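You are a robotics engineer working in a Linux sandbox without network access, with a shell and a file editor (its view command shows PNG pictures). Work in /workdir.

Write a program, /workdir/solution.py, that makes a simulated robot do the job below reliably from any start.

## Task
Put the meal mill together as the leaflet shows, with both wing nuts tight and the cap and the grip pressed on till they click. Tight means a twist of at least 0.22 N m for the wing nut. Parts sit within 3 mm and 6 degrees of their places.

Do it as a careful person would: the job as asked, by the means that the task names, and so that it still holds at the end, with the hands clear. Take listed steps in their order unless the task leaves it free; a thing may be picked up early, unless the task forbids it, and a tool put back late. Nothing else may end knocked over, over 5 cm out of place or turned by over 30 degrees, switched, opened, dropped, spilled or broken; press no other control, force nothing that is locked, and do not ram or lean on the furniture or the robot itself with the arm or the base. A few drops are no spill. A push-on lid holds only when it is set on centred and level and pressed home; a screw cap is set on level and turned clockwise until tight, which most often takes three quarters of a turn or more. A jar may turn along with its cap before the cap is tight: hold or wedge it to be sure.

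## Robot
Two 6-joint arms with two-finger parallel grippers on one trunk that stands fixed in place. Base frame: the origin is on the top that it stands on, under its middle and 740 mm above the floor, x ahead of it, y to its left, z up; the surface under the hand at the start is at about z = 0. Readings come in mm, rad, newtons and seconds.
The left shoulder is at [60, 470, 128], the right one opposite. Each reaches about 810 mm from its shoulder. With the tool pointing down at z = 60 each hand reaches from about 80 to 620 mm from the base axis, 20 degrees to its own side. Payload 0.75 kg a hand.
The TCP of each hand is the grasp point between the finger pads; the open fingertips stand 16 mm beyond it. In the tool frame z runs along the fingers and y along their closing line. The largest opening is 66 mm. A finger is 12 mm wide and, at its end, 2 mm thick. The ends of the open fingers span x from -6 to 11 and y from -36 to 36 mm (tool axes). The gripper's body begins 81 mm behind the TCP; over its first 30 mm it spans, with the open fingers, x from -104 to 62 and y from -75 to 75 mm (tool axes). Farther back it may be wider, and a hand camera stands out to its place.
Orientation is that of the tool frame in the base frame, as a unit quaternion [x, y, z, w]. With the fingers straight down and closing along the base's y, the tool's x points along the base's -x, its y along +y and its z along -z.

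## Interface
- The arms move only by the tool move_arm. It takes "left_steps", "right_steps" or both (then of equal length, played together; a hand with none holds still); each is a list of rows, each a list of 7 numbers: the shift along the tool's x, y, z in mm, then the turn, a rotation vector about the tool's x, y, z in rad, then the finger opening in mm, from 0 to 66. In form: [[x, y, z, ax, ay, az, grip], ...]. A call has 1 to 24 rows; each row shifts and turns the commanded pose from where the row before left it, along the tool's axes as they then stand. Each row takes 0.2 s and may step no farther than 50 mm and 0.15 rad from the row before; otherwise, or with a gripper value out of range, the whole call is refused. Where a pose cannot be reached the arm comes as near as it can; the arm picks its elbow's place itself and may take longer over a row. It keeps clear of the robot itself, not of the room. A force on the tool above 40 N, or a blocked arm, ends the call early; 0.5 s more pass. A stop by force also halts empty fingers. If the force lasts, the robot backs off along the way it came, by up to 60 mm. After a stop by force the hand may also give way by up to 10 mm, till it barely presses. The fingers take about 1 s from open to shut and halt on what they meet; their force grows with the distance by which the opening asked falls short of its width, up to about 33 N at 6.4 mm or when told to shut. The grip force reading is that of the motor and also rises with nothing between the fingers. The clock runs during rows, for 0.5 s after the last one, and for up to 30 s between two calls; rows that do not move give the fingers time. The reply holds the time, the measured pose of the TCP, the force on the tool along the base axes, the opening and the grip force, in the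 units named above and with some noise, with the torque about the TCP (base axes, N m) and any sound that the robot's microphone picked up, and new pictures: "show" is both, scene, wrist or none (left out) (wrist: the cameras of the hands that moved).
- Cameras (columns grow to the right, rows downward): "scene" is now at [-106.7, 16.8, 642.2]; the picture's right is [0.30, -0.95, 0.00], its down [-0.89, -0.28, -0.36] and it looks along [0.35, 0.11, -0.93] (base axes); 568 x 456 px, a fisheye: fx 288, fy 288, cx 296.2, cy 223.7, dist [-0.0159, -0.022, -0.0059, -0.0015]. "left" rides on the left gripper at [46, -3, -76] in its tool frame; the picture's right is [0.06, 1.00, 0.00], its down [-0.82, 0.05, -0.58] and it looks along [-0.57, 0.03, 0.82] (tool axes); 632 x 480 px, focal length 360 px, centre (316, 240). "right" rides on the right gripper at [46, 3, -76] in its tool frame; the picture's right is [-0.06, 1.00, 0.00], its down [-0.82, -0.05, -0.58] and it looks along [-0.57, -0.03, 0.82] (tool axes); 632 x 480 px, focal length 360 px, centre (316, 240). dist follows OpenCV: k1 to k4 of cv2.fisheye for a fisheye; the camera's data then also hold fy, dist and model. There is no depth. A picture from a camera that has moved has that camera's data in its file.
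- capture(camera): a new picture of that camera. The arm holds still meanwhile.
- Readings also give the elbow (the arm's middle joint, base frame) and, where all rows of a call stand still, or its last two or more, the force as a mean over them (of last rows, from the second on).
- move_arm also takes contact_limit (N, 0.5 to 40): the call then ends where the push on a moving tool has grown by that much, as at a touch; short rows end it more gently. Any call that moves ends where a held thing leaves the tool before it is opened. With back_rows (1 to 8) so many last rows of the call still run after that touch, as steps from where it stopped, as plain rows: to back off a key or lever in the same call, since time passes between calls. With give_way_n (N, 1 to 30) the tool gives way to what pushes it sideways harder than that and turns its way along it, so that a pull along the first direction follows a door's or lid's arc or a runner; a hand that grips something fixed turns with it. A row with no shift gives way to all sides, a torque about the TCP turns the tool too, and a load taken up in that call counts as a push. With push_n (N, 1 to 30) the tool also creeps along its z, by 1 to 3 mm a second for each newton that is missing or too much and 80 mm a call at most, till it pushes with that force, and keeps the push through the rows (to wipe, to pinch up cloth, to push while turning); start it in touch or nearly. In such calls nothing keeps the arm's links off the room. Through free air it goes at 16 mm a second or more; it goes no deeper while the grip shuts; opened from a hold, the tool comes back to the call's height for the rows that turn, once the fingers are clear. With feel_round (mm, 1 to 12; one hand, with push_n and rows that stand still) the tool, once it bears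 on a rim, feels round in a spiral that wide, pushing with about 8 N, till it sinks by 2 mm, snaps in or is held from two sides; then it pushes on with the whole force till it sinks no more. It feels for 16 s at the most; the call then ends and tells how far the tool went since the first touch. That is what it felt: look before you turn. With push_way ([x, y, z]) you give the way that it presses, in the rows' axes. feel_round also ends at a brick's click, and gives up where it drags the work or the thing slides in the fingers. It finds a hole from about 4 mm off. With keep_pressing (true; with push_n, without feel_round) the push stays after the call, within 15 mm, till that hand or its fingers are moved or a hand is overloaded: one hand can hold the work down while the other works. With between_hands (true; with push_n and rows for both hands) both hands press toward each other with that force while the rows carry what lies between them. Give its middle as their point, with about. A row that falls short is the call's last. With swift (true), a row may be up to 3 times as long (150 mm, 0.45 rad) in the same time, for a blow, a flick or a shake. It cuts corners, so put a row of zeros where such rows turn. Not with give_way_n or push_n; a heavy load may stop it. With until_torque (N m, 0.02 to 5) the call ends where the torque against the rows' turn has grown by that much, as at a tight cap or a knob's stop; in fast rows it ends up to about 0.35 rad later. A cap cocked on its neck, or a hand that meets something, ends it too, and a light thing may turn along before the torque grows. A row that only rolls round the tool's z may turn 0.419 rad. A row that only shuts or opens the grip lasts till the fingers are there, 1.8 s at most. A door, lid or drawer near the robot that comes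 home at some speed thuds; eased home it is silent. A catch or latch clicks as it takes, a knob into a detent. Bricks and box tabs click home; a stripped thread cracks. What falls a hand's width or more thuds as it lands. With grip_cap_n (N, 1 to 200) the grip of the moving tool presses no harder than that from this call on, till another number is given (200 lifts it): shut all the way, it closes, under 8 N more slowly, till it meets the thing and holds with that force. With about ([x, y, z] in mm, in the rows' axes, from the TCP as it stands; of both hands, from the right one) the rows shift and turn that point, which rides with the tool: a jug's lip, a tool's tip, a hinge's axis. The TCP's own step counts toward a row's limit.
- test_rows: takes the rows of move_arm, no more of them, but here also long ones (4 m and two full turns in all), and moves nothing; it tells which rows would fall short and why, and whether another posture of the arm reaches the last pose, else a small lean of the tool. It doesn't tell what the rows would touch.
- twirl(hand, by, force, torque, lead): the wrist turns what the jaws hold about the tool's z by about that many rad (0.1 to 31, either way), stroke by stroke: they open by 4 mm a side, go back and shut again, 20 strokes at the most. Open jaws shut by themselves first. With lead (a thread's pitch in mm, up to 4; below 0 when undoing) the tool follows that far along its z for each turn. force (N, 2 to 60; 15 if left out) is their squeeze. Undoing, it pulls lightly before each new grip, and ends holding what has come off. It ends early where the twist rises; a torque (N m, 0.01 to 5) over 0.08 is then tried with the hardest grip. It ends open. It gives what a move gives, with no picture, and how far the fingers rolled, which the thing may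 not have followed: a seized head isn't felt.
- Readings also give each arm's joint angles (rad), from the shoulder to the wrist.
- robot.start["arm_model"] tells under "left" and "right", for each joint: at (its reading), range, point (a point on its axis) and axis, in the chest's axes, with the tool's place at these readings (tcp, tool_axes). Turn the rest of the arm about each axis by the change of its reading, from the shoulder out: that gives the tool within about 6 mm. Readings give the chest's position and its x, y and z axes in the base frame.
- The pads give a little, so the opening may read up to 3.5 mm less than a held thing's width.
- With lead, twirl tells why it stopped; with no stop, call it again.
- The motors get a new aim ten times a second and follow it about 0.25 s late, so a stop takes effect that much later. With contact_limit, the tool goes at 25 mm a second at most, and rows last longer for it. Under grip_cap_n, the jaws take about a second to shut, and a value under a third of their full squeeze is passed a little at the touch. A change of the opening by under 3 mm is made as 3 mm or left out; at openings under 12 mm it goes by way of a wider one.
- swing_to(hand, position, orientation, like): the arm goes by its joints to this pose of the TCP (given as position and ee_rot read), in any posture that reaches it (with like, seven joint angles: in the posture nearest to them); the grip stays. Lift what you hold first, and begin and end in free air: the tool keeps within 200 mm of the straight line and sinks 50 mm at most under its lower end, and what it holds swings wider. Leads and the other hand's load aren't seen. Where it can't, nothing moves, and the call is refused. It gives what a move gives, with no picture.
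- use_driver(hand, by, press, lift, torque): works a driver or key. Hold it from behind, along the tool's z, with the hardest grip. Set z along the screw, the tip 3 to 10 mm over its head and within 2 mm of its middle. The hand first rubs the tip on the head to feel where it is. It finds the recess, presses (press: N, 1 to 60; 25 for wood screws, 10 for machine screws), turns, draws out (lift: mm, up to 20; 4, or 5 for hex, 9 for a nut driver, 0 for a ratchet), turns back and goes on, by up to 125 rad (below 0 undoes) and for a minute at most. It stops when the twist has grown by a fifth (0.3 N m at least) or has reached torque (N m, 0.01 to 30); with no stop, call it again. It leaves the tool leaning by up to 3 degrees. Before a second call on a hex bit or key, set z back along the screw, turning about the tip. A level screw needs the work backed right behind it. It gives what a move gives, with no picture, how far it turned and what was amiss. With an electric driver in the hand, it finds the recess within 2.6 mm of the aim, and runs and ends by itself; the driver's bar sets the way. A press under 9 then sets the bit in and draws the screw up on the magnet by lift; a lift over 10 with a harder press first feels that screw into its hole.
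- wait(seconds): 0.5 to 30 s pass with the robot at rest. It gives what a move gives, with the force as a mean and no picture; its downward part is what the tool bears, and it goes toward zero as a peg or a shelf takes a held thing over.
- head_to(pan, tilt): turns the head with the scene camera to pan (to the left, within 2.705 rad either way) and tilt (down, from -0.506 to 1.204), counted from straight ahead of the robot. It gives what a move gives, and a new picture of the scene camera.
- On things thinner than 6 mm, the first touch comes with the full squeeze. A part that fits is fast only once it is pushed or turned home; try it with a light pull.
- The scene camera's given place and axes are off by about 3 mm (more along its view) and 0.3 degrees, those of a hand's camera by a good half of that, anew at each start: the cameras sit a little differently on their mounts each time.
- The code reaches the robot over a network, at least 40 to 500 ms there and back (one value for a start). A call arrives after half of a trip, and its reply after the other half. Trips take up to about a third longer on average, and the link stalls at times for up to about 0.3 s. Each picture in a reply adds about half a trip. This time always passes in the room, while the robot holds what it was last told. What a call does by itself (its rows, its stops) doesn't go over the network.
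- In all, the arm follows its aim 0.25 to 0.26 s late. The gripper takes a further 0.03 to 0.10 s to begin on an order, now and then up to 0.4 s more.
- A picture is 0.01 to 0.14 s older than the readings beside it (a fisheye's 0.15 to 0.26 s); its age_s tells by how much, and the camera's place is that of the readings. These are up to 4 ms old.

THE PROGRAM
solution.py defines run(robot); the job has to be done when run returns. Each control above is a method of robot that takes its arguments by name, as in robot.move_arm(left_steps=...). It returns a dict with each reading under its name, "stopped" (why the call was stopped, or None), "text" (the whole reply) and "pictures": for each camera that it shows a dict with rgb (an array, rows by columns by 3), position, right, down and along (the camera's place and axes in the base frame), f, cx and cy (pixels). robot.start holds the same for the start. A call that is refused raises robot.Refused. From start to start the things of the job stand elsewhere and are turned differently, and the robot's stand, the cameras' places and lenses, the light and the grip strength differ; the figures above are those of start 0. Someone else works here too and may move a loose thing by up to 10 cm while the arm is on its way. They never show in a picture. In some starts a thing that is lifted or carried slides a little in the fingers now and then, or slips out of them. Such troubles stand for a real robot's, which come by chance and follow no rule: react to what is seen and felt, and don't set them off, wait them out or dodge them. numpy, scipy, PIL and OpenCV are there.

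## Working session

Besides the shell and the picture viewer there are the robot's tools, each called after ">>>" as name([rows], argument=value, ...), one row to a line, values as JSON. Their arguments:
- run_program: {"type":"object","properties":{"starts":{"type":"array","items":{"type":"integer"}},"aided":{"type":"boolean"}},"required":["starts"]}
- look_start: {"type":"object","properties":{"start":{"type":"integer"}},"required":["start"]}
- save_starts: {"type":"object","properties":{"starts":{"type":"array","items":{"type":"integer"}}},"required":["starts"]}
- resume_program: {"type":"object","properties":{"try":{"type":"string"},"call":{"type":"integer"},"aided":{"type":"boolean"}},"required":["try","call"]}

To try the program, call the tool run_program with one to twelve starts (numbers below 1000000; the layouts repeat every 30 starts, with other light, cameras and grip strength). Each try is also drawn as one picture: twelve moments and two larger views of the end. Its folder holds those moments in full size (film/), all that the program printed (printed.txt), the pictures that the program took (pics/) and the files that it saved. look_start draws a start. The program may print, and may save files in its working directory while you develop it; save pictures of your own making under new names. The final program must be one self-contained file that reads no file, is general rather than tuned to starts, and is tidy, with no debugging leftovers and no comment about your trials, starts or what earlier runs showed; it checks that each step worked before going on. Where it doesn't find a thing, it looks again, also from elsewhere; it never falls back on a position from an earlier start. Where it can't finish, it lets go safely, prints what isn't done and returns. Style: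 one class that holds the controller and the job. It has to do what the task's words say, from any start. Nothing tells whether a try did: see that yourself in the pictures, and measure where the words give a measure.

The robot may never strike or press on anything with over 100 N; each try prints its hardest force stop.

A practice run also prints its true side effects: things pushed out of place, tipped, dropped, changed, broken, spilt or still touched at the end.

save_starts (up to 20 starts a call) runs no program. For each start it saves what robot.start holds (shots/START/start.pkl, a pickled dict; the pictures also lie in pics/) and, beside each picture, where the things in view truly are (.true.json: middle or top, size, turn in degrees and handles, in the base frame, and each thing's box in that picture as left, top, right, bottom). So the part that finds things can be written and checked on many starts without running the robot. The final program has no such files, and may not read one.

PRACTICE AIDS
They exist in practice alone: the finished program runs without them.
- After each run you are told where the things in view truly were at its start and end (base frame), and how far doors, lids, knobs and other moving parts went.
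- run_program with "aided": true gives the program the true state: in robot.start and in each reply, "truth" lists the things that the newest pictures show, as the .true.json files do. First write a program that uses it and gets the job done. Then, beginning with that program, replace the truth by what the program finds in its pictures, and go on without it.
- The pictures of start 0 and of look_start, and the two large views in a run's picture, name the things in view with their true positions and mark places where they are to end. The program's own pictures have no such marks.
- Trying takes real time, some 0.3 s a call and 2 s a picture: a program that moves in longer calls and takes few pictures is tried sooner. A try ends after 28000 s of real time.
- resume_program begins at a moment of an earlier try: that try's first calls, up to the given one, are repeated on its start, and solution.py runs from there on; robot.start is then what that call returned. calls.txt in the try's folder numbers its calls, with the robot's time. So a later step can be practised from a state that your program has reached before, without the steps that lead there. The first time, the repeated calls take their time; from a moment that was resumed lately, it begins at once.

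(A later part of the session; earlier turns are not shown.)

```bash
cd /workdir && cat src/c_see.py
```

```text
# -------------------------------------------------------------------------- pictures


def camera_pose(picture):
    pose = shift(*picture['position'])
    pose[:3, :3] = Rotation.from_matrix(np.c_[picture['right'], picture['down'], picture['along']]).as_matrix()
    return pose


def project(view, points):
    """The pixels of points that are given in the camera's frame."""
    if view.dist is None:
        return points[..., :2] / points[..., 2:] * view.focal + view.centre
    angle = np.arctan2(norm(points[..., :2], axis=-1, keepdims=True), points[..., 2:])
    radius = angle * np.polyval([*view.dist[::-1], 1], angle**2)
    return unit(points[..., :2]) * radius * view.focal + view.centre


def pixels_of(view, points):
    return project(view, placed(inv(view.pose), points))


def ground(view, pixels, z=0.0):
    """Where the rays through some pixels meet the level z."""
    flat = (np.asarray(pixels, float) - view.centre) / view.focal
    if view.dist is not None:
        angle = radius = norm(flat, axis=-1, keepdims=True)
        for _ in range(8):
            angle = np.minimum(radius / np.polyval([*view.dist[::-1], 1], angle**2), 1.5)
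        flat = unit(flat) * np.tan(angle)
    rays = np.concatenate([flat, np.ones_like(flat[..., :1])], -1) @ view.pose[:3, :3].T
    return view.pose[:3, 3] + rays * (z - view.pose[2, 3]) / np.minimum(rays[..., 2:], -1e-6)


def in_picture(view, pixels, border=4):
    size = np.array(view.image.shape[1::-1])
    return ((pixels >= border) & (pixels < size - border - 1)).all(-1)


def facing(mesh, pose):
    """The triangles that face the camera, of a mesh posed in the camera's frame."""
    triangles = placed(pose, mesh.corners)[mesh.triangles]
    a, b, c = triangles.transpose(1, 0, 2)
    return triangles[((np.cross(b - a, c - a) * a).sum(1) < 0) & (triangles[..., 2].min(1) > 1)]


def hidden(points, triangles):
    """Which points lie behind any of the triangles, both in the camera's frame."""
    out = np.zeros(len(points), bool)
    if not len(points):
        return out
    spots, flat = points[:, :2] / points[:, 2:], triangles[..., :2] / triangles[..., 2:]
    near = ((flat.max(1) > spots.min(0)) & (flat.min(1) < spots.max(0))).all(1)
    flat, depths = flat[near], triangles[near, :, 2]
    low, high, x, y = flat.min(1), flat.max(1), spots[:, :1], spots[:, 1:]
    i, j = np.nonzero((x > low[:, 0]) & (x < high[:, 0]) & (y > low[:, 1]) & (y < high[:, 1]))
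    d = flat[j] - spots[i, None]
    share = d[:, [1, 2, 0], 0] * d[:, [2, 0, 1], 1] - d[:, [1, 2, 0], 1] * d[:, [2, 0, 1], 0]
    share /= share.sum(1, keepdims=True) - 1e-18
    depth = 1 / ((share / depths[j]).sum(1) + 1e-12)
    out[i[(share.min(1) >= 0) & (depth < points[i, 2] - 0.7)]] = True
    return out


def outline(view, mesh, pose, screens=(), spacing=3.0):
    """Points along the edges that a camera sees of a mesh, with their pixels and normals."""
    seen = inv(view.pose) @ pose
    starts, ends = placed(seen, mesh.corners)[mesh.edges.T]
    front = (mesh.normals @ seen[:3, :3].T * starts[:, None]).sum(2) < 0
    shown = (front[:, 0] != front[:, 1]) | (mesh.sharp & front.all(1))
    edge = np.nonzero(shown & (starts[:, 2] > 5) & (ends[:, 2] > 5))[0]
    lengths = norm(project(view, starts[edge]) - project(view, ends[edge]), axis=1).clip(1e-6, 900)
    marks = np.arange(spacing / 2, lengths.sum(), spacing)
    which = np.searchsorted(lengths.cumsum(), marks)
    edge, share = edge[which], 1 - (lengths.cumsum()[which] - marks) / lengths[which]
    points = starts[edge] + (ends - starts)[edge] * share[:, None]
    bare = ~hidden(points, facing(mesh, seen))
    keep = np.nonzero(bare & in_picture(view, project(view, points)))[0]
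    if screens:
        keep = keep[~hidden(points[keep], np.concatenate(screens))]
    edge, share, points = edge[keep], share[keep], points[keep]
    pixels = project(view, points)
    along = unit(project(view, points + 0.1 * unit(ends - starts)[edge]) - pixels)
    return Record(points=placed(inv(seen), points), pixels=pixels, edge=edge, share=share,
                  outward=unit(mesh.normals[edge].sum(1)), normals=along[:, ::-1] * (-1, 1), shown=len(keep) / max(1, bare.sum()))


def find_edges(view, line, reach):
    """For each point of an outline the likeliest edge across it, and that edge's weight."""
    steps = np.arange(-reach - 1, reach + 1.01, 0.5)
    across = line.pixels[:, None] + steps[:, None] * line.normals[:, None]
    along = (line.normals[:, ::-1] * (1, -1))[:, None]
    colours = sum(cv2.remap(view.image, (across + k * along).astype(np.float32), None, cv2.INTER_LINEAR,
                            borderMode=cv2.BORDER_REPLICATE) for k in (-1.5, 0, 1.5)) / 3
    slope = 100 * norm(colours[:, 2:] - colours[:, :-2], axis=2) / (colours[:, 1:-1].mean(2) + 40)
    before, here, after, steps = slope[:, :-2], slope[:, 1:-1], slope[:, 2:], steps[2:-2]
    merit = (here >= before) * (here > after) * np.sqrt(here) * np.exp(-0.5 * (steps / (0.6 * reach)) ** 2)
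    best = np.arange(len(merit)), merit.argmax(1)
    curve = np.minimum(before[best] - 2 * here[best] + after[best], -1e-6)
    offset = np.clip(steps[best[1]] + 0.25 * (before[best] - after[best]) / curve, -reach, reach)
    weight = np.clip((here[best] - 2.5) / 8, 0, 1) * (merit[best] > 0)
    return line.pixels + offset[:, None] * line.normals, weight


def loose(item, sigma, pivot=None, anchor=None):
    """Lets refine move a thing or a view away from anchor: sigma holds for the axes of the frame pivot."""
    pivot = shift(*item.pose[:3, 3]) if pivot is None else pivot
    rest = inv(pivot) @ (item.pose if anchor is None else anchor)
    return Record(item=item, pivot=pivot, rest=rest, step=step_of(inv(pivot) @ item.pose @ inv(rest)),
                  sigma=np.maximum(sigma, 1e-6))


def refine(views, things, freedoms, reaches=(6, 4, 3, 2, 2), screens=(), focus=None, search=0):
    """Moves the loose things and views till the things' outlines lie on the pictures' edges.

    Edges near the point focus count most. With search, each outline is first sought as a
    whole within so many pixels. Each thing is left with its count of outline points and
    the share of them that fit.
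    """
    prior = np.concatenate([free.sigma for free in freedoms]) ** -2.0
    for whole, reach in [(True, search)] * (search > 0) + [(False, reach) for reach in reaches]:
        matches = []
        for view in views:
            faces = [(t, facing(t.kind.mesh, inv(view.pose) @ t.pose)) for t in (*things, *screens)]
            for thing in things:
                covers = [f for t, f in faces if t is not thing]
                line = outline(view, thing.kind.mesh, thing.pose, [*view.screens, *covers],
                               max(3.0, 1.4 * scale_at(view, thing.pose[:3, 3])))
                if whole:
                    offset, score = best_shift(view, thing.kind, thing.pose, reach, covers)
                    matches.append((view, thing, line, line.pixels + offset, np.full(len(line.pixels), score)))
                elif len(line.points):
                    matches.append((view, thing, line, *find_edges(view, line, reach)))
        scale = max(0.5, reach / 4)
        for _ in range(3):
            for thing in things:
                thing.count = thing.hits = 0
            normal, pull = np.diag(prior), prior * np.concatenate([free.step for free in freedoms])
            for view, thing, line, goal, weight in matches:
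                world = placed(thing.pose, line.points)
                miss = ((pixels_of(view, world + np.r_[np.zeros((1, 3)), 0.01 * np.eye(3)][:, None]) - goal)
                        * line.normals).sum(2)
                miss, slope = miss[0], (miss[1:] - miss[0]).T / 0.01
                jacobian = np.zeros((len(miss), len(freedoms), 6))
                for i, free in enumerate(freedoms):
                    if free.item is thing or free.item is view:
                        push = slope @ free.pivot[:3, :3] * (1 if free.item is thing else -1)
                        lever = placed(inv(free.pivot), world) - free.step[:3]
                        jacobian[:, i] = np.c_[push, np.cross(lever, push)]
                jacobian = jacobian.reshape(len(miss), len(prior))
                trust = weight / (1 + (miss / scale) ** 2) ** 2 / (3 * scale**2)
                if focus is not None:
                    trust /= 1 + (norm(world - focus, axis=1) / 60) ** 2
                # Blur makes a thing look a little thicker or thinner, which tells nothing of its place.
                swell = (slope * (line.outward @ thing.pose[:3, :3].T)).sum(1)
                weighted = trust[:, None] * (jacobian - np.outer(swell, (trust * swell) @ jacobian)
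                                             / (trust @ swell**2 + 0.12**-2))
                normal += weighted.T @ jacobian
                pull += weighted.T @ miss
                thing.count += len(miss)
                thing.hits += weight[abs(miss) < 0.9].sum()
            for free, change in zip(freedoms, np.linalg.solve(normal, pull).reshape(-1, 6)):
                free.step = free.step - change
                free.item.pose = free.pivot @ nudge(free.step) @ free.rest
    for thing in things:
        thing.fit = thing.hits / max(thing.count, 20)


WAYS_IN = (((6, 4, 3, 2), 0), ((20, 14, 10, 7, 5, 3, 2), 0), ((7, 5, 3, 2), 22))


def improve(views, thing, sigma, pivot, hops, screens=()):
    """Refits a thing from each of some hops away, to get it off edges that are not its own.

    A hop is a step in the frame pivot, or an angle about the thing's own axis.
    """
    first, best = thing.pose, Record(merit=-np.inf)
    for number, hop in enumerate([None] * len(WAYS_IN) + hops):
        if hop is None:
            thing.pose = first
        else:
            thing.pose = pivot @ nudge(hop) @ inv(pivot) @ best.pose if np.ndim(hop) else best.pose @ rz(hop)
        reaches, search = WAYS_IN[number] if hop is None else ((9, 5, 3, 2), 0)
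        refine(views, [thing], [loose(thing, sigma, pivot, first)], reaches, screens, search=search)
        count = count if number else thing.count
        moved = placed(thing.pose, thing.kind.mesh.corners) - placed(first, thing.kind.mesh.corners)
        merit = 2 * thing.hits / (thing.count + count + 20) - 0.002 * norm(moved, axis=1).mean()
        if merit > best.merit + 0.01:
            best = Record(merit=merit, pose=thing.pose, fit=thing.fit)
    thing.pose, thing.fit = best.pose, best.fit


def hops_for(kind, *steps):
    """Hops both ways along (axis, size) steps, and turns for a kind that is not round."""
    turns = [] if kind.order == ROUND else np.array([13, 8, 4]) / max(kind.radius, 30)
    return [sign * hop for hop in (*(np.eye(6)[axis] * size for axis, size in steps), *turns) for sign in (1, -1)]


def edge_map(image):
    """For each pixel the direction of its edge, as a vector of twice the angle."""
    gx, gy = (cv2.Sobel(image, cv2.CV_32F, *way) / 8 for way in ((1, 0), (0, 1)))
    xx, xy, yy = (gx * gx).sum(2), (gx * gy).sum(2), (gy * gy).sum(2)
    strength = np.clip((100 * np.sqrt(xx + yy) / (image.mean(2) + 40) - 2.5) / 10, 0, 1)
    weight = strength / (np.hypot(xx - yy, 2 * xy) + 1e-6)
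    return cv2.GaussianBlur(np.dstack([(xx - yy) * weight, 2 * xy * weight]), (0, 0), 0.8)


def silhouette(view, triangles):
    """The mask that some triangles, in the camera's frame, cover in the picture."""
    mask = np.zeros(view.image.shape[:2], np.uint8)
    for corners in np.round(project(view, triangles).clip(-2000, 2000) * 16).astype(np.int32):
        cv2.fillConvexPoly(mask, corners, 1, shift=4)
    return mask


def best_shift(view, kind, pose, reach, covers=()):
    """The shift in pixels at which a thing at this pose matches the picture best, and how well.

    The match counts the edges and, for a kind that has a colour, how that fills it.
    """
    line = outline(view, kind.mesh, pose, [*view.screens, *covers], spacing=2.0)
    if len(line.pixels) < 12:
        return np.zeros(2), 0.0
    spots = np.round(line.pixels).astype(int)
    low, size = spots.min(0) - 4, np.ptp(spots, axis=0) + 9
    nx, ny = line.normals.T
    pattern = np.zeros((size[1], size[0], 3), np.float32)
    np.add.at(pattern, tuple((spots - low).T[::-1]), np.c_[nx * nx - ny * ny, 2 * nx * ny, 0 * nx] / len(nx))

    def window(layer, grow):
        return cv2.warpAffine(layer, np.c_[np.eye(2), grow - low], tuple(map(int, size + 2 * grow)))

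    layers = np.dstack([window(view.edges, reach), window(view.colours.get(kind.colour, view.clear), reach)])
    if kind.colour:
        mask, clear = window(silhouette(view, facing(kind.paint, inv(view.pose) @ pose)), 0), window(view.clear, 0)
        inside = cv2.erode(mask, np.ones((3, 3))) * clear
        around = (cv2.dilate(mask, np.ones((7, 7))) - mask) * clear
        pattern[..., 2] = inside / (inside.sum() + 1) - around / (around.sum() + 1)
        pattern /= 2
    scores = cv2.matchTemplate(layers, pattern, cv2.TM_CCORR)
    y, x = np.unravel_index(scores.argmax(), scores.shape)
    return np.array([x - reach, y - reach], float), max(0.0, scores[y, x]) * min(1.0, line.shown / 0.6) ** 0.5


def above(values, limit, softness=0.08):
    return np.clip((values - limit) / softness + 0.5, 0, 1)


def colour_maps(image, clear, table):
    """How well each pixel matches each of the things' colours, judged against the table's."""
    colour = (image + 3) / (table + 3)
    value = colour.max(2)
    coarse = cv2.resize(np.where(clear > 0, value, 1), None, fx=0.1, fy=0.1, interpolation=cv2.INTER_AREA)
    value /= cv2.resize(percentile_filter(coarse, 70, 21).clip(0.6, 1.5), value.shape[::-1])
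    green, blue = colour[..., 1] / colour[..., 0], colour[..., 2] / colour[..., 1]
    grey = above(green, 0.87) * above(blue, 0.82)
    warm = above(green, 0.56) * above(0.9, green)
    maps = {'dark': grey * above(0.62, value, 0.16), 'steel': grey * above(0.86, value, 0.2),
            'gold': above(green, 0.56) * above(0.6, blue, 0.14), 'red': above(0.56, green),
            'wood': warm * above(blue, 0.54) * above(0.84, blue) * above(value, 0.58, 0.2),
            'brown': warm * above(blue, 0.66) * above(0.8, value, 0.2)}
    return {name: (match * clear).astype(np.float32) for name, match in maps.items()}


def scale_at(view, point):
    """Pixels per mm."""
    return view.focal / norm(point - view.pose[:3, 3])


def middle_of(thing):
    return placed(thing.pose, thing.kind.middle)


def match(views, kind, pose, reach=0):
    """How well a thing at this pose suits the views, from 0 to about 1."""
    return np.mean([best_shift(view, kind, pose, reach)[1] for view in views])


def locate(views, thing, starts, reach, sigma, level=True, keep=2):
    """Tries a thing near each of the start poses and leaves it where it suits the views best.

    From a start it may shift by reach mm: on its level, or else across the first view.
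    """
    view, kind, trials = views[0], thing.kind, []
    for pose in starts:
        middle = placed(pose, kind.middle)
        scale = scale_at(view, middle)
        offset, score = best_shift(view, kind, pose, int(reach * scale))
        moved = (ground(view, pixels_of(view, middle) + offset, middle[2]) - middle if level
                 else view.pose[:3, :2] @ offset / scale)
        trials.append((score, shift(*moved) @ pose))
    results, tilts = [], []
    for _, pose in sorted(trials, key=lambda trial: -trial[0]):
        if sum(abs(tilt - pose[2, 2]) < 0.5 for tilt in tilts) >= keep:
            continue
        thing.pose = pose
        tilts.append(pose[2, 2])
        refine(views, [thing], [loose(thing, sigma, shift(*middle_of(thing)))], (6, 4, 3, 2))
        results.append((np.sqrt(match(views, kind, thing.pose) * thing.fit), thing.fit, thing.pose))
    thing.score, thing.fit, thing.pose = max(results, key=lambda result: result[0])
    return thing.score


def resting_poses(kind, x, y, z=0.0, step=20):
    """The ways that a thing can rest with its middle over a spot, in turns of step degrees."""
    poses = []
    for rest in kind.rests:
        span = 360 // kind.order if abs(rest[2, 2]) > 0.9 else 360
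        poses += [shift(x, y, z) @ rz(radians(yaw)) @ rest for yaw in range(0, span, step)]
    return poses


def leaning_poses(thing, rises=(6, 12, 20)):
    """A thing's pose, and those in which it leans on something with one side."""
    middle, corners, poses = shift(*middle_of(thing)), thing.kind.mesh.corners, [thing.pose]
    for rise, heading in product(rises, radians(np.arange(0, 360, 45))):
        pose = middle @ rz(heading) @ ry(rise / (2 * thing.kind.radius)) @ rz(-heading) @ inv(middle) @ thing.pose
        poses.append(shift(z=placed(thing.pose, corners)[:, 2].min() - placed(pose, corners)[:, 2].min()) @ pose)
    return poses


CELL = 3.0


def sample(view, layer, points):
    """The values of a layer of the picture at a grid of points; 0 outside of it."""
    seen = placed(inv(view.pose), points)
    return cv2.remap(layer, project(view, seen).astype(np.float32), None, cv2.INTER_LINEAR) * (seen[..., 2] > 1)


def cover(view, thing, level=-1.0):
    """Where a thing, or what it has above a level, shows in a picture, with a small margin."""
    triangles = facing(thing.kind.mesh, inv(view.pose) @ thing.pose)
    triangles = triangles[placed(view.pose, triangles)[..., 2].max(1) > level]
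    return cv2.dilate(silhouette(view, triangles), np.ones((7, 7))) > 0


def explain(view, thing):
    """Takes a known thing's edges and its colour out of a picture."""
    view.edges[cover(view, thing, 10)] = 0
    whole = cover(view, thing)
    for colour in ('dark', 'steel') if thing.kind.colour in ('dark', 'steel') else (thing.kind.colour,):
        view.colours[colour][whole] = 0


def colour_vote(views, colour, points):
    """For a grid of points, the share of the views that show a colour there."""
    total, weights = 0.0, 0.1
    for view in views:
        rays = view.pose[:3, 3] - points
        weight = (unit(rays)[..., 2] - 0.4).clip(0, 1) * (400 / norm(rays, axis=-1)) ** 2
        total = total + weight * sample(view, view.colours[colour] * view.open, points)
        weights = weights + weight * sample(view, view.open, points)
    return (total / weights).astype(np.float32)


def footprint(kind, pose):
    """A pattern of cells around a thing's middle: what it covers from above, less a band around that."""
    half = int(kind.radius / CELL) + 4
    mask = np.zeros((2 * half + 1,) * 2, np.uint8)
    corners = (placed(pose, kind.mesh.corners) - placed(pose, kind.middle))[:, 1::-1] / CELL + half
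    for triangle in np.round(corners * 16).astype(np.int32)[kind.mesh.triangles]:
        cv2.fillConvexPoly(mask, triangle, 1, shift=4)
    band = cv2.dilate(mask, np.ones((7, 7))) - cv2.dilate(mask, np.ones((3, 3)))
    return (mask / mask.sum() - 0.7 * band / band.sum()).astype(np.float32)


def likely_spots(kind, vote, cells, count):
    """The points at which a kind's footprint, as it could rest, suits a colour's vote best."""
    best = np.max([cv2.filter2D(vote, -1, footprint(kind, pose), borderType=cv2.BORDER_CONSTANT)
                   for pose in resting_poses(kind, 0, 0, step=15)], axis=0)
    found = []
    while len(found) < count and best.max() > 0.12:
        at = np.unravel_index(best.argmax(), best.shape)
        found.append(np.append(cells[at], placed(kind.rests[0], kind.middle)[2]))
        best[norm(cells - cells[at], axis=-1) < 12 + kind.radius / 2] = 0
    return found
```

```bash
cd /workdir && cat src/d_job.py
```

```text
# --------------------------------------------------------------------------- the job

DOWN = np.array([0.0, 0.0, -1.0])
ROOM_LOW, ROOM_HIGH = np.array([-900.0, -900.0, -9.0]), np.array([395.0, 740.0, 2000.0])
WORK_AREA = np.array(list(product(range(-320, 321, 40), range(-500, 501, 40), [10])), float)
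SHELVES = {'mill': (74, 84, 8.0), 'block': (35, 55, 26.0), 'board': (50, 50, 12.0), 'rest': (28, 51, 12.0)}
TIGHT = 0.45
TURNING = ('shaft', 'cone burr', 'worm', 'setting ring', 'crank', 'cap', 'grip')


def stage(name, base, seat, gates, entry=None, way=DOWN, drop=2.0, order=None, nose=(0, 0, 0), click=0.0, slew=0.0):
    """One part's place in the frame of its base, and the way in.

    Gates are the distances before the seat at which it has to find a close fit, and entry
    is where it is still clear of everything. It may be let go drop mm before the seat.
    A part that clicks home has to be pressed for its last click mm. Where it sticks, it is
    turned to and fro by slew.
    """
    return Record(name=name, base=base, seat=seat, gates=gates, entry=entry or gates[0] + 22, way=np.array(way),
                  drop=drop, order=order or KINDS[name].order, nose=nose, click=click, slew=slew)


STAGES = [
    stage('pan', 'mill', shift(-19.5, 0, 8.5) @ rz(-pi / 2), (88,), 100, (1.0, 0, 0), nose=(0, 45, 34)),
    stage('shaft', 'mill', shift(z=52), (22,), 57, nose=(0, 0, 38)),
    stage('cone burr', 'shaft', shift(z=28), (168, 138, 68), drop=20, slew=0.2),
    stage('worm', 'shaft', shift(z=62), (134, 104, 34), drop=12, slew=0.2),
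    stage('ring burr', 'mill', shift(z=80) @ rz(pi / 2), (15,), 195, drop=6, slew=0.06),
    stage('hopper', 'mill', shift(z=98.4), (50, 10), 176, nose=(0, 0, 66), slew=0.02),
    stage('spacer', 'mill', shift(0, POST, 164), (44,)),
    stage('spacer', 'mill', shift(0, -POST, 164), (44,)),
    stage('bridge', 'mill', shift(z=184), (64, 24), slew=0.02),
    stage('bush', 'shaft', shift(z=132), (64, 34, 10)),
    stage('wing nut', 'mill', shift(0, POST, 202.5), (5.5,), 30, drop=0.5, order=ROUND),
    stage('wing nut', 'mill', shift(0, -POST, 202.5), (5.5,), 30, drop=0.5, order=ROUND),
    stage('setting ring', 'shaft', shift(z=154), (42, 12)),
    stage('crank', 'shaft', shift(z=168), (28, 15), slew=0.14),
    stage('cap', 'shaft', shift(z=182), (14,), drop=0, click=5),
    stage('grip', 'crank', shift(CRANK_ARM, 0, 14), (31,), drop=0, click=5),
]


class Assembler:
    """Controls both arms and does the job."""

    def __init__(self, robot):
        self.robot = robot
        self.random = np.random.default_rng(0)
        self.things = []
        self.sightings = []
        self.misses = []
        self.failures = []
        self.clicks = 0
        self.table_colour = {}
        self.mill = None
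        self.floor = 215.0
        self.arms = {}
        for hand in SIDE:
            read = reading_pose(robot.start, hand)
            lens = inv(read) @ camera_pose(robot.start['pictures'][hand])
            self.arms[hand] = Record(
                given_lens=lens, lens=lens, base=np.eye(4), offsets=np.zeros(6), mount=np.eye(4), trim=np.eye(4),
                aim=read, joints=backward(hand, read), goal=None, stance=None, way=np.zeros(6), lag=np.zeros(6), order=FULL_OPENING,
                opening=robot.start[hand + '_opening'], load=None, held=None, width=0.0, view=None, later=[],
                rest=backward(hand, shift(250, -450 * SIDE[hand], 330) @ pointing(0.3 * SIDE[hand], 0)))

    # ------------------------------------------------------------------------ moving

    def pose_at(self, hand, joints=None):
        """The true pose of the tool at these joint readings, or at the present ones."""
        arm = self.arms[hand]
        joints = arm.joints if joints is None else joints
        return arm.base @ forward(hand, joints + arm.offsets) @ arm.mount @ arm.trim

    def joints_for(self, hand, pose):
        arm = self.arms[hand]
        return backward(hand, inv(arm.base) @ pose @ inv(arm.mount @ arm.trim)) - arm.offsets

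    def note(self, reply):
        """Takes in the readings of a reply."""
        self.reply = reply
        self.clicks += 'click' in reply['text']
        for hand, arm in self.arms.items():
            joints = backward(hand, reading_pose(reply, hand))
            arm.joints = np.where(np.isnan(joints), arm.joints, joints)
            arm.opening = reply[hand + '_opening']
            if arm.load is not None:
                arm.load.pose = self.pose_at(hand) @ arm.held

    def send(self, hand, aims, **options):
        """Commands a row for each aim. Returns whether all of them were carried out."""
        arm, rows = self.arms[hand], []
        for aim in aims:
            step = step_of(inv(arm.aim) @ aim)
            count = int(max(norm(step[:3]) / 49, norm(step[3:]) / 0.148)) + 1
            for pose in between(arm.aim, aim, count):
                rows.append([*map(float, step_of(inv(arm.aim) @ pose)), float(arm.order)])
                arm.aim = pose
        for first in range(0, len(rows), 24):
            reply = self.robot.move_arm(**{hand + '_steps': rows[first:first + 24]}, **options)
            self.note(reply)
            short = reply['stopped'] or 'as far as the arm can' in reply['text']
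            if short:
                arm.aim = reading_pose(reply, hand)
            if arm.load is not None and ('left the tool' in reply['text'] or arm.opening < arm.width / 2 - 2):
                name, arm.load = arm.load.name, None
                raise InterruptedError(f'the {name} has slipped out of the {hand} hand')
            if short:
                return False
        return True

    def follow(self, hand, path, touching=False, onward=False, **options):
        """Leads the joints along a path, allowing for their sag and for their friction.

        An onward path begins where the last one was to end, so a push is kept up.
        """
        arm, aims = self.arms[hand], []
        last, run = arm.goal if onward else arm.joints, np.zeros(6)
        for joints in path:
            change, last = joints - last, joints
            arm.way = np.clip(arm.way + change / 0.002, -1, 1)
            run = np.where(run * change < 0, 0, run) + change
            aims.append(joints + arm.lag + JOINT_FRICTION * arm.way)
        done = self.send(hand, forward(hand, aims), **options)
        arm.goal = last if done else arm.joints
        if done and not touching:
            arm.lag = np.clip(arm.lag + 0.8 * (abs(run) > 0.005) * (last - arm.joints), -0.06, 0.06)
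        return done

    def straight(self, hand, pose, pace=10.0, **options):
        """Moves the tool along a straight line, by about pace mm a row."""
        start = self.pose_at(hand, self.arms[hand].goal if options.get('onward') else None)
        step = step_of(inv(start) @ pose)
        count = int(max(norm(step[:3]), 200 * norm(step[3:])) / pace) + 1
        path = self.joints_for(hand, between(start, pose, count))
        path = path[np.cumsum(joint_room(path) < -0.12) == 0]
        return len(path) > 0 and self.follow(hand, path, **options) and len(path) == count

    def error_from(self, hand, pose, way=DOWN):
        """How far the tool is from a pose; an error along way counts half."""
        error = step_of(inv(pose) @ self.pose_at(hand))
        offset = pose[:3, :3] @ error[:3]
        return max(norm(np.cross(offset, way)), abs(offset @ way) / 2, norm(error[3:]) * 45)

    def settle(self, hand, pose, way=DOWN, back=7.0, tolerance=0.6, tries=5):
        """Brings the tool exactly to a pose, with all joints arriving as if it went on along way."""
        goal = self.joints_for(hand, pose)
        before = self.joints_for(hand, shift(*(-back * way)) @ pose)
        if min(joint_room(goal), joint_room(before)) < -0.12:
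            return np.inf
        before -= 0.007 * np.where(goal > before, 1, -1)
        for _ in range(tries):
            lead = int(norm((before - self.arms[hand].joints) * JOINT_LEVER) / 15) + 2
            self.follow(hand, [*np.linspace(self.arms[hand].joints, before, lead)[1:], before,
                               *np.linspace(before, goal, 6)[1:]])
            if self.error_from(hand, pose, way) < tolerance:
                break
        return self.error_from(hand, pose, way)

    def open_to(self, hand, opening, **options):
        arm = self.arms[hand]
        arm.order = float(np.clip(opening, 0, FULL_OPENING))
        self.send(hand, [arm.aim] * 2, **options)

    def fixtures(self, without=()):
        """Points on all that stands still."""
        clouds = [placed(t.pose, t.kind.cloud) for t in self.things if not any(t is w for w in without)]
        return np.concatenate([*clouds, FEET_CLOUD]).astype(np.float32)

    def arm_rods(self, hand, joints):
        elbow, wrist, _ = (frame[:3, 3] for frame in links(hand, joints + self.arms[hand].offsets))
        return rod(elbow, wrist, 36), rod(SHOULDER[hand], elbow, 45)

    def arm_cloud(self, hand, joints):
        rods = [loft.reshape(-1, 3) for loft in self.arm_rods(hand, joints)]
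        return np.concatenate([placed(self.pose_at(hand, joints), HAND_CLOUD), *rods]).astype(np.float32)

    def arm_mesh(self, hand):
        arm, tool = self.arms[hand], self.pose_at(hand)
        return solid(*(placed(tool, loft) for loft in (*fingers(arm.opening, 1.5), *HAND_BODY)),
                     *(loft[[0, -1]] for loft in self.arm_rods(hand, arm.joints)))

    def obstacles(self, hand):
        """Points on all that this hand could hit."""
        other = OTHER[hand]
        return np.r_[self.fixtures([self.arms[hand].load]), self.arm_cloud(other, self.arms[other].joints)]

    def clearance(self, hand, joints, points, opening=None, floor=0.0, enough=40.0):
        """The least gap between the arm, at these joints, and the points, the table or the walls."""
        arm = self.arms[hand]
        opening = arm.order if opening is None else opening
        elbow, wrist, tool = links(hand, joints + arm.offsets)
        elbow, wrist, tool = elbow[:3, 3], wrist[:3, 3], arm.base @ tool @ arm.mount
        corners = HAND_CORNERS + np.outer(HAND_CORNERS[:, 2] > -60, (0, opening / 2, 0)) * np.sign(HAND_CORNERS)
        corners = placed(tool, corners)
        if arm.load is not None:
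            load = box_corners(arm.load.kind.mesh.corners)
            corners = np.r_[corners, placed(tool @ arm.held, load)]
        reach = np.r_[corners, [wrist, elbow]] - self.mill.pose[:3, 3]
        gaps = [enough, corners[:, 2].min() - max(floor, self.floor), (ROOM_HIGH - reach).min()]
        near = within(points, corners.min(0) - enough, corners.max(0) + enough)
        if arm.load is not None:
            inside = placed(inv(tool @ arm.held), near)
            gaps.append(np.maximum(load.min(0) - inside, inside - load.max(0)).max(1).min(initial=enough))
        near = ((near - tool[:3, 3]) @ tool[:3, :3]).astype(np.float32)
        gaps.append(gap(within(near, (-107 - enough, -999, -999), (68 + enough, 999, enough - 64)), BODY_PLANES) - 2)
        near[:, 1] = abs(near[:, 1]) - opening / 2
        gaps.append(gap(within(near, np.array([-27, 0, -75]) - enough, np.array([27, 24, 16]) + enough), FINGER_PLANES))
        for start, end, radius in ((wrist, elbow, 40), (elbow, 0.6 * elbow + 0.4 * SHOULDER[hand], 44)):
            near = within(points, np.minimum(start, end) - radius - enough, np.maximum(start, end) + radius + enough)
            near = near - start
            share = np.clip(near @ (end - start) / norm(end - start) ** 2, 0, 1)
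            gaps.append(norm(near - share[:, None] * (end - start), axis=1).min(initial=99) - radius)
        return min(gaps)

    def allowed(self, hand, joints):
        """Whether the robot lets the hand come this near to the foot of its own arm."""
        pose = forward(hand, joints)
        if norm((placed(pose, HAND_CLOUD) - SHOULDER[hand])[:, :2], axis=1).min() > 135:
            return True
        row = [*map(float, step_of(inv(self.arms[hand].aim) @ pose)), 40.0]
        return 'body' not in self.robot.test_rows(**{hand + '_steps': [row]})['text']

    def route(self, hand, goal, margin):
        """Joint positions by which the arm gets to goal without touching anything, or None."""
        arm, points = self.arms[hand], self.obstacles(hand)
        ends = np.array([arm.joints, goal])
        end_gaps = np.array([self.clearance(hand, q, points, enough=margin + 3) for q in ends])
        end_spots = forward(hand, ends)[:, :3, 3]

        def free(joints):
            away = norm(end_spots - forward(hand, joints)[:3, 3], axis=1)
            need = min(margin, (end_gaps - 3 + 0.12 * away).min())
            return self.clearance(hand, joints, points, enough=margin) >= need

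        nodes = [arm.rest]
        for end in ends:
            pose = self.pose_at(hand, end)
            nodes += [self.joints_for(hand, shift(z=rise) @ pose @ shift(z=-back))
                      for rise, back in ((25, 0), (60, 0), (130, 0), (0, 40), (40, 70))]
            nodes += [end - (0, lift, bend, 0, 0, 0)
                      for lift, bend in ((0.15, 0), (0.35, 0), (0.7, 0), (0.6, -0.4), (0.2, 0.5))]
        for extra in (0, 25, 60, 120):
            mixes = self.random.uniform(size=(extra, 6))
            nodes += list(ends[0] * mixes + ends[1] * (1 - mixes) - (0, 0.4, 0, 0, 0, 0)
                          + self.random.normal(size=(extra, 6)) * 0.35)
            nodes = [q for q in nodes if joint_room(q) > 0 and free(q)]
            graph = np.array([*ends, *nodes])
            lengths = norm((graph[:, None] - graph) * JOINT_LEVER, axis=2) + 30
            tested = set()
            while True:
                total, before = dijkstra(lengths, indices=1, return_predecessors=True)
                if np.isinf(total[0]):
                    break
                chain = [0]
                while chain[-1] != 1:
                    chain.append(before[chain[-1]])
                for a, b in zip(chain, chain[1:]):
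                    if (a, b) not in tested:
                        tested.add((a, b))
                        steps = np.linspace(graph[a], graph[b], int(lengths[a, b] / 20) + 2)[1:-1]
                        if not all(free(q) for q in self.random.permutation(steps)):
                            lengths[a, b] = lengths[b, a] = 0
                            break
                else:
                    return graph[chain]
        return None

    def travel(self, hand, goal, margin=25.0):
        """Takes the arm through free air to the joint position goal."""
        route = self.route(hand, goal, margin) if joint_room(goal) > -0.12 else None
        if route is None:
            return False
        path = []
        for first, last in zip(route, route[1:]):
            count = int(norm((last - first) * JOINT_LEVER) / 32) + 3
            path += [first + (last - first) * (1 - np.cos(pi * (i + 1) / count)) / 2 for i in range(count)]
        self.arms[hand].trim = np.eye(4)
        return self.follow(hand, path)

    def take_over(self):
        """Makes each arm's commanded pose a known one: the pose at which it stands."""
        start = self.robot.start
        for hand in SIDE:
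            self.note(self.robot.swing_to(hand=hand, position=list(start[hand + '_position']),
                                          orientation=list(start[hand + '_ee_rot']),
                                          like=list(start[hand + '_joint angles'])))

    def park(self, hand):
        arm = self.arms[hand]
        if abs(arm.joints - arm.rest).max() > 0.1:
            self.travel(hand, arm.rest)
```

```bash
cd /workdir && cat src/e_look.py
```

```text
    # ----------------------------------------------------------------------- looking

    def look(self, camera):
        """Takes a picture and gives it its true pose, its edges and its colours."""
        picture = self.robot.capture(camera=camera)['pictures'][camera]
        image = cv2.GaussianBlur(picture['rgb'].astype(np.float32), (0, 0), 0.7)
        view = Record(camera=camera, image=image, focal=picture['f'], dist=picture.get('dist'),
                      centre=np.array([picture['cx'], picture['cy']]) - 0.5, pose=camera_pose(picture), screens=[])
        if camera in SIDE:
            arm = self.arms[camera]
            view.joints, view.pose = arm.joints, self.pose_at(camera) @ arm.lens
            view.screens.append(facing(solid(*fingers(arm.opening, 0.9)), inv(arm.lens)))
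        view.screens += [facing(self.arm_mesh(hand), inv(view.pose)) for hand in SIDE if hand != camera]
        self.digest(view)
        return view

    def digest(self, view):
        view.clear = np.ones(view.image.shape[:2], np.float32)
        for screen in view.screens:
            view.clear *= 1 - silhouette(view, screen)
        view.edges = edge_map(view.image) * view.clear[..., None]
        spots = self.shown(view, view.pose, WORK_AREA + (self.mill.pose[:3, 3] if self.mill else (300, 0, 0)))[1]
        if len(spots) > 15 or view.camera not in self.table_colour:
            self.table_colour[view.camera] = np.median(view.image[spots[:, 1], spots[:, 0]], axis=0)
        view.colours = colour_maps(view.image, view.clear, self.table_colour[view.camera])

    @staticmethod
    def shown(view, pose, points, border=4):
        """Which points this view's camera would show from a pose, and their pixels."""
        seen = placed(inv(pose), points)
        pixels = np.round(project(view, seen).clip(-9, 9999)).astype(int)
        shown = (seen[:, 2] > 1) & in_picture(view, pixels, border)
        shown[shown] = view.clear[pixels[shown, 1], pixels[shown, 0]] > 0
        return shown, pixels[shown]

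    def viewpoints(self, hand, target, distances, elevations, rolls=(0,), turn=15):
        """The joint positions at which the hand's camera looks at a point."""
        distance, elevation, heading, roll = np.array(
            list(product(distances, elevations, range(0, 360, turn), rolls)), float).T
        tools = pointing(radians(heading), radians(55 - elevation)) @ rz(radians(roll))
        cameras = tools @ self.arms[hand].lens
        tools[:, :3, 3] = target - cameras[:, :3, 3] - cameras[:, :3, 2] * distance[:, None]
        joints = self.joints_for(hand, tools)
        return joints[joint_room(joints) > 0.05]

    def face(self, hand, target, radius, distances, elevations, cost_of, keep_off=(), floor=50.0):
        """Takes the hand's camera to a clear view of a point. cost_of judges the lines of sight."""
        arm = self.arms[hand]
        choices = self.viewpoints(hand, target, distances, elevations)
        eyes = (self.pose_at(hand, choices) @ arm.lens)[:, :3, 3]
        costs = cost_of(target - eyes) + norm((choices - arm.joints) * JOINT_LEVER, axis=1) / 1800
        points = np.concatenate([self.obstacles(hand), *keep_off])
        around = points[norm(points - target, axis=1) > radius] - target
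        tries = 3
        for i in np.argsort(costs):
            ray = unit(eyes[i] - target)
            ahead = around[(around @ ray > 0) & (around @ ray < norm(eyes[i] - target))]
            if (tries and norm(np.cross(ahead, ray), axis=1).min(initial=99) > 9
                    and self.clearance(hand, choices[i], points, FULL_OPENING, floor, 22) >= 22
                    and self.allowed(hand, choices[i])):
                arm.order, tries = FULL_OPENING, tries - 1
                if self.travel(hand, choices[i]):
                    return True
        return False

    # ------------------------------------------------------------------- calibrating

    def find_mill(self):
        """Finds the mill's body, the largest red thing, with the head's camera."""
        kind = KINDS['mill']
        for pan, tilt in ((0.0, 1.1), (0.3, 0.95), (-0.3, 0.95)):
            self.note(self.robot.head_to(pan=pan, tilt=tilt))
            view = self.look('scene')
            spots = ground(view, np.dstack(np.indices(view.clear.shape)[::-1]), 40)
            red = (view.colours['red'] > 0.5) & (abs(spots - (375, 0, 40)) < (275, 450, 1)).all(2)
            count, _, sizes, centres = cv2.connectedComponentsWithStats(
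                cv2.morphologyEx(red.astype(np.uint8), cv2.MORPH_OPEN, np.ones((5, 5))))
            if count > 1:
                x, y, _ = ground(view, centres[1 + sizes[1:, cv2.CC_STAT_AREA].argmax()], 45)
                mill = Record(name='mill', kind=kind, seated=True)
                starts = [shift(x, y) @ rz(radians(yaw)) for yaw in range(-40, 41, 10)]
                if locate([view], mill, starts, 30, (10, 10, 0, 0, 0, 0.2)) > 0.4:
                    self.mill = mill
                    self.things.append(mill)
                    return True
        return False

    def find_clutter(self):
        """Finds the tall things at the back of the table, which the arms have to keep off."""
        view = self.look('scene')
        spots = list(product(range(400, 800, 90), range(-630, 631, 90)))
        for name, yaws in (('leaflet', range(-45, 46, 15)), ('tin', [0])):
            thing = Record(name=name, kind=KINDS[name], seated=False)
            starts = [shift(x, y) @ rz(radians(yaw)) for x, y in spots for yaw in yaws]
            if locate([view], thing, starts, 60, (20, 20, 0, 0, 0, 0.2), keep=5) > 0.25:
                self.things.append(thing)

    def fit_lens(self, hand, views):
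        """Finds where the camera truly sits on the hand, from the open fingers in its pictures."""
        arm, steps = self.arms[hand], []
        for view in views:
            seen = Record(**{**vars(view), 'pose': arm.given_lens, 'screens': [], 'edges': edge_map(view.image)})
            tips = Record(kind=Record(mesh=solid(*fingers(FULL_OPENING, 0, FINGER)), colour=None), pose=np.eye(4))
            offset, _ = best_shift(seen, tips.kind, tips.pose, 20)
            free = loose(seen, (2, 2, 2, 0.003, 0.003, 0.003), seen.pose)
            free.step[:2] = -offset * 100 / seen.focal
            seen.pose = seen.pose @ nudge(free.step)
            refine([seen], [tips], [free], (10, 6, 4, 3, 2, 2))
            steps.append(free.step)
        arm.lens = arm.given_lens @ nudge(np.median(steps, axis=0))

    def sight_mill(self, view, reach):
        """Finds the mill in a hand's picture and keeps that for the calibration."""
        mill = self.mill
        offset, _ = best_shift(view, mill.kind, mill.pose, reach)
        view.pose = view.pose @ nudge([0, 0, 0, offset[1] / view.focal, -offset[0] / view.focal, 0])
        refine([view], [mill], [loose(view, (30, 30, 30, 0.2, 0.2, 0.2), mill.pose @ shift(z=70))],
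               (14, 10, 7, 5, 3, 2, 2))
        if mill.fit > 0.4 and mill.count > 300:
            self.sightings.append((view.camera, view.joints, inv(view.pose) @ mill.pose))

    def fit_arms(self):
        """Finds the joint offsets, the hands' mounts and the mill's pose that suit all sightings."""
        first, middle = self.mill.pose, shift(z=70)

        def apply(x):
            self.mill.pose = shift(x[0], x[1]) @ first @ rz(x[2] / 300)
            for (hand, arm), (offsets, mount, base) in zip(self.arms.items(), x[3:].reshape(2, 3, 6)):
                shoulder = shift(*SHOULDER[hand])
                arm.offsets, arm.mount = offsets / 150, nudge(mount / (3, 3, 3, 1000, 1000, 1000))
                arm.base = shoulder @ nudge(base / (5, 5, 5, 1500, 1500, 1500)) @ inv(shoulder)

        def residuals(x):
            apply(x)
            errors = np.array([inv(self.mill.pose @ middle) @ self.pose_at(hand, joints) @ self.arms[hand].lens
                               @ seen @ middle for hand, joints, seen in self.sightings])
            return np.r_[(step_of(errors) * (1, 1, 1, 120, 120, 120)).ravel(), 0.06 * x]

        result = least_squares(residuals, np.zeros(39), loss='soft_l1')
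        apply(result.x)
        return result.fun[:-39].reshape(-1, 6)

    def tour(self, hand, goals):
        """Takes a picture from each of some joint positions high over the table."""
        arm, goals, views = self.arms[hand], list(goals), []
        while goals:
            goal = goals.pop(int(norm((goals - arm.joints) * JOINT_LEVER, axis=1).argmin()))
            if self.travel(hand, goal, 35):
                views.append(self.look(hand))
        self.park(hand)
        return views

    def calibrate(self):
        """Shows the mill to each hand's camera from widely different postures. Returns the views."""
        views = []
        for hand in SIDE:
            points, choices = self.obstacles(hand), []
            for distance in range(280, 700, 50):
                if len(choices) < 120 or distance < 450:
                    choices += [q for q in self.viewpoints(hand, placed(self.mill.pose, (0, 0, 70)), [distance],
                                                           range(15, 90, 8), (-30, 0, 30))
                                if self.clearance(hand, q, points, floor=225) >= 36]
            choices, chosen = np.array(choices), [self.arms[hand].joints]
            for _ in range(9):
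                chosen.append(choices[norm(choices[:, None] - chosen, axis=2).min(1).argmax()])
            own = self.tour(hand, chosen[1:])
            for view in own:
                self.sight_mill(view, 60)
            self.fit_lens(hand, own)
            self.arms[hand].view = Record(**{key: vars(own[0])[key] for key in ('image', 'clear', 'focal', 'centre', 'dist')})
            views += own
        for again in (True, False):
            self.misfit = self.fit_arms()
            self.sightings = []
            for view in views:
                view.pose = self.pose_at(view.camera, view.joints) @ self.arms[view.camera].lens
                if again:
                    self.sight_mill(view, 12)
        return views

    # ----------------------------------------------------------------- finding things

    def covered(self, view, pose, spots):
        """Which spots this view's camera would show well from a pose."""
        rays = pose[:3, 3] - spots
        return self.shown(view, pose, spots, 30)[0] & (norm(rays, axis=1) < 560) & (unit(rays)[:, 2] > 0.7)

    def survey(self, views):
        """Adds views from above till they show each spot of the work area twice."""
        spots = placed(self.mill.pose, WORK_AREA)
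        for hand in SIDE:
            own = spots[:, 1] * SIDE[hand] < 20
            points = self.obstacles(hand)
            choices = np.concatenate([self.viewpoints(hand, spot, (400,), (65, 85), turn=45)
                                      for spot in spots[own][::5]])
            cover = np.array([self.covered(self.arms[hand].view, pose, spots) & own
                              for pose in self.pose_at(hand, choices) @ self.arms[hand].lens])
            need, goals = 2.0 - sum((self.covered(view, view.pose, spots) for view in views), 0 * spots[:, 0]), []
            while len(goals) < 9:
                gains = cover @ need.clip(0, 2) ** 2 * self.random.uniform(0.9, 1.0, len(cover))
                best = gains.argmax()
                if gains[best] < 12:
                    break
                if self.clearance(hand, choices[best], points, floor=215) >= 36:
                    goals.append(choices[best])
                    need -= cover[best]
                cover[norm(choices - choices[best], axis=1) < 0.25] = False
            views += self.tour(hand, goals)
        self.floor = 0.0
        return views

    def levels_at(self, name, point):
        """The heights at which a thing of this name could rest near a point."""
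        levels = {0.0, 12.0} if name == 'bridge' else {0.0}
        for thing in self.things:
            if thing.name in SHELVES and name not in SHELVES:
                *size, level = SHELVES[thing.name]
                if (abs(placed(inv(thing.pose), point)[:2]) < np.add(size, 8)).all():
                    levels.add(level)
        return levels

    def fitted(self, views, name, middle, reach):
        """A thing of this name, resting near a point in the way that suits the views best."""
        kind, trials = KINDS[name], []
        groups = [resting_poses(kind, *middle[:2], level, int(np.clip(300 / kind.radius, 4, 18)))
                  for level in self.levels_at(name, middle)]
        lean = 0.002
        if name == 'shaft' and middle[2] > 60:
            upright = Record(kind=kind, pose=shift(*middle[:2], 6))
            groups, lean = [[pose @ rz(yaw) for pose in leaning_poses(upright, (9,)) for yaw in (0, 0.5, 1.0)]], 0.02
        for starts in groups:
            trials.append(Record(name=name, kind=kind, seated=False, sure=False))
            locate(views, trials[-1], starts, reach, (5, 5, 0.3, lean, lean, 0.2), keep=2 + 3 * (lean > 0.01))
        return max(trials, key=lambda thing: thing.score)

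    def weigh(self, views, name, middle):
        """A thing of this name near a point, placed and scored by the views that show it best."""
        radius = KINDS[name].radius
        ring = (middle + circle(min(radius * 0.6, 40), 0, 8))[None]
        merits = [sample(view, view.open, ring).mean() ** 2 * scale_at(view, middle)
                  * unit(view.pose[:3, 3] - middle)[2] for view in views]
        views = [views[i] for i in np.argsort(merits)[:-5:-1] if merits[i] > 0.3 * max(merits)]
        if not views:
            return Record(name=name, score=0.0)
        thing = self.fitted(views[:1], name, middle, 6 + radius / 4)
        doubt = 0.12 * sum(n == name and norm(spot - middle_of(thing)) < 15 for n, spot in self.misses)
        doubt += 0.15 * (name == 'shaft' and middle[2] < 60)
        return Record(name=name, thing=thing, views=views, doubt=doubt,
                      score=match(views, thing.kind, thing.pose, 3) - doubt)

    def find(self, views, names):
        """Finds things of these names in the views and adds them to the known ones."""
        low, high = placed(self.mill.pose, WORK_AREA).min(0) - 60, placed(self.mill.pose, WORK_AREA).max(0) + 60
        cells = np.dstack(np.meshgrid(*(np.arange(low[i], high[i], CELL) for i in (0, 1)), indexing='ij'))
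        for view in views:
            view.open = view.clear * ~cover(view, Record(kind=Record(mesh=FEET), pose=np.eye(4)))
            for thing in self.things:
                if thing.name not in SHELVES or thing is self.mill:
                    view.open *= ~cover(view, thing, 10)
                    explain(view, thing)
        votes, names = {}, list(names)
        for shelves in (True, False):
            leads = []
            for name in dict.fromkeys(name for name in names if (name in SHELVES) == shelves):
                kind = KINDS[name]
                key = kind.colour, 40 if name == 'hopper' else 12
                if key not in votes:
                    votes[key] = colour_vote(views, key[0], np.dstack([cells, np.full(cells.shape[:2], key[1])]))
                spots = likely_spots(kind, votes[key], cells, 7)
                if name == 'shaft':
                    spots[:0] = [placed(t.pose, (0, y, 104)) for t in self.all_named('block') for y in (-30, 30)]
                for number, spot in enumerate(spots):
                    leads.append(self.weigh(views, name, spot))
                    if kind.radius > 60 and number and max(t.score for t in leads if t.name == name) > 0.42:
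                        break
            while True:
                lead = max((t for t in leads if t.name in names and t.score > 0.2), key=lambda t: t.score, default=None)
                if lead is None:
                    break
                thing, before = lead.thing, lead.score
                lead.score = thing.score = match(lead.views, thing.kind, thing.pose, 3) - lead.doubt
                if lead.score > before - 0.01:
                    self.adopt(thing, views)
                    names.remove(thing.name)
                    lead.score = 0.0

    def adopt(self, thing, views):
        """Adds a thing to the known ones, so that nothing else is seen in its place."""
        self.things.append(thing)
        for view in views:
            if thing.name not in SHELVES:
                explain(view, thing)
            else:
                view.colours['brown'] *= ~cover(view, thing)
        if thing.name == 'bridge' and thing.pose[2, 3] > 6 and not self.all_named('rest'):
            self.things.append(Record(name='rest', kind=KINDS['rest'], seated=False, pose=shift(z=-12) @ thing.pose))

    def all_named(self, name):
        return [thing for thing in self.things if thing.name == name]

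    def missing(self):
        """The names of the parts that have not been found."""
        names = [step.name for step in STAGES]
        for thing in self.things:
            if thing.name in names:
                names.remove(thing.name)
        return names

    def forget(self, thing):
        """Drops a part that is no longer where it was, and notes that place."""
        self.things = [other for other in self.things if other is not thing]
        self.misses.append((thing.name, middle_of(thing)))

    def views_of(self, middle, radius, distance, elevation, count=1, earlier=()):
        """Pictures of a point on the table, from as many sides."""
        views = list(earlier)

        def cost_of(rays):
            steep = abs(np.degrees(np.arcsin(unit(rays)[:, 2])) + elevation) / 40
            alike = sum((unit(rays) @ view.pose[:3, 2] - 0.7).clip(0, 1) * 8 for view in views)
            return steep + alike + norm(rays, axis=1) / 150 + self.random.uniform(0, 0.1, len(rays))

        for _ in range(count):
            for hand in sorted(SIDE, key=lambda hand: norm(SHOULDER[hand] - middle)):
                self.park(OTHER[hand])
                if self.face(hand, middle, radius, distance + np.array([0, 40, 90]), (42, 54, 64, 75, 85), cost_of):
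                    views.append(self.look(hand))
                    break
        return views

    def search(self, name, everywhere):
        """Looks for a lost part around where it was last, or on the whole table."""
        spots = [spot for missed, spot in self.misses if missed == name]
        if everywhere or not spots:
            for hand in SIDE:
                self.park(hand)
                self.open_to(hand, FULL_OPENING)
            views = self.survey([])
        else:
            views = self.views_of(spots[-1] * (1, 1, 0), 90, 340, 78, 3)
        self.find(views, self.missing())

    def inspect(self, thing):
        """Looks closely at a loose part, and finds out what it is and how it rests.

        Returns whether it is the part that it was taken for.
        """
        name, kind, middle = thing.name, thing.kind, middle_of(thing)
        shot = middle, kind.radius + 12, 130 + kind.radius * 1.3, 62 if name == 'shaft' else 75
        views = self.views_of(*shot, 2 if name == 'shaft' else 1)
        if not views:
            return False
        doubted = self.missing() + [t.name for t in self.things if t.kind.grips and not t.sure]
        rivals = {other for other in doubted if other != name and KINDS[other].colour == kind.colour
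                  and 0.6 < KINDS[other].radius / kind.radius < 1.6 and kind.radius < 45 and not thing.sure}
        best = max((self.fitted(views, other, middle, 10 + kind.radius / 4) for other in (name, *rivals)),
                   key=lambda trial: trial.score + 0.02 * (trial.name == name))
        if best.kind.order in (2, 4) and abs(best.pose[2, 2]) > 0.9:
            starts = best.pose @ rz(radians(np.arange(0, 360 / best.kind.order, 5)))
            locate(views, best, starts, 1, (2, 2, 0.5, 0.002, 0.002, 0.1), keep=4)
        if 0.2 < best.score < 0.55 and name != 'shaft':
            views, leaning = self.views_of(middle_of(best), *shot[1:], earlier=views), Record(**vars(best))
            locate(views, best, [best.pose], 3, (3, 3, 0.5, 0.002, 0.002, 0.1))
            if locate(views, leaning, leaning_poses(best), 5, (5, 5, 3, 0.1, 0.1, 0.2), keep=5) > best.score + 0.1:
                best = leaning
        if best.score < 0.35:
            self.forget(thing)
            return False
        if best.name != name and best.name not in self.missing():
            double = min((t for t in self.all_named(best.name) if not t.sure), key=lambda t: t.score)
            double.name, double.kind = name, kind
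        vars(thing).update(vars(best), sure=True)
        return best.name == name
```

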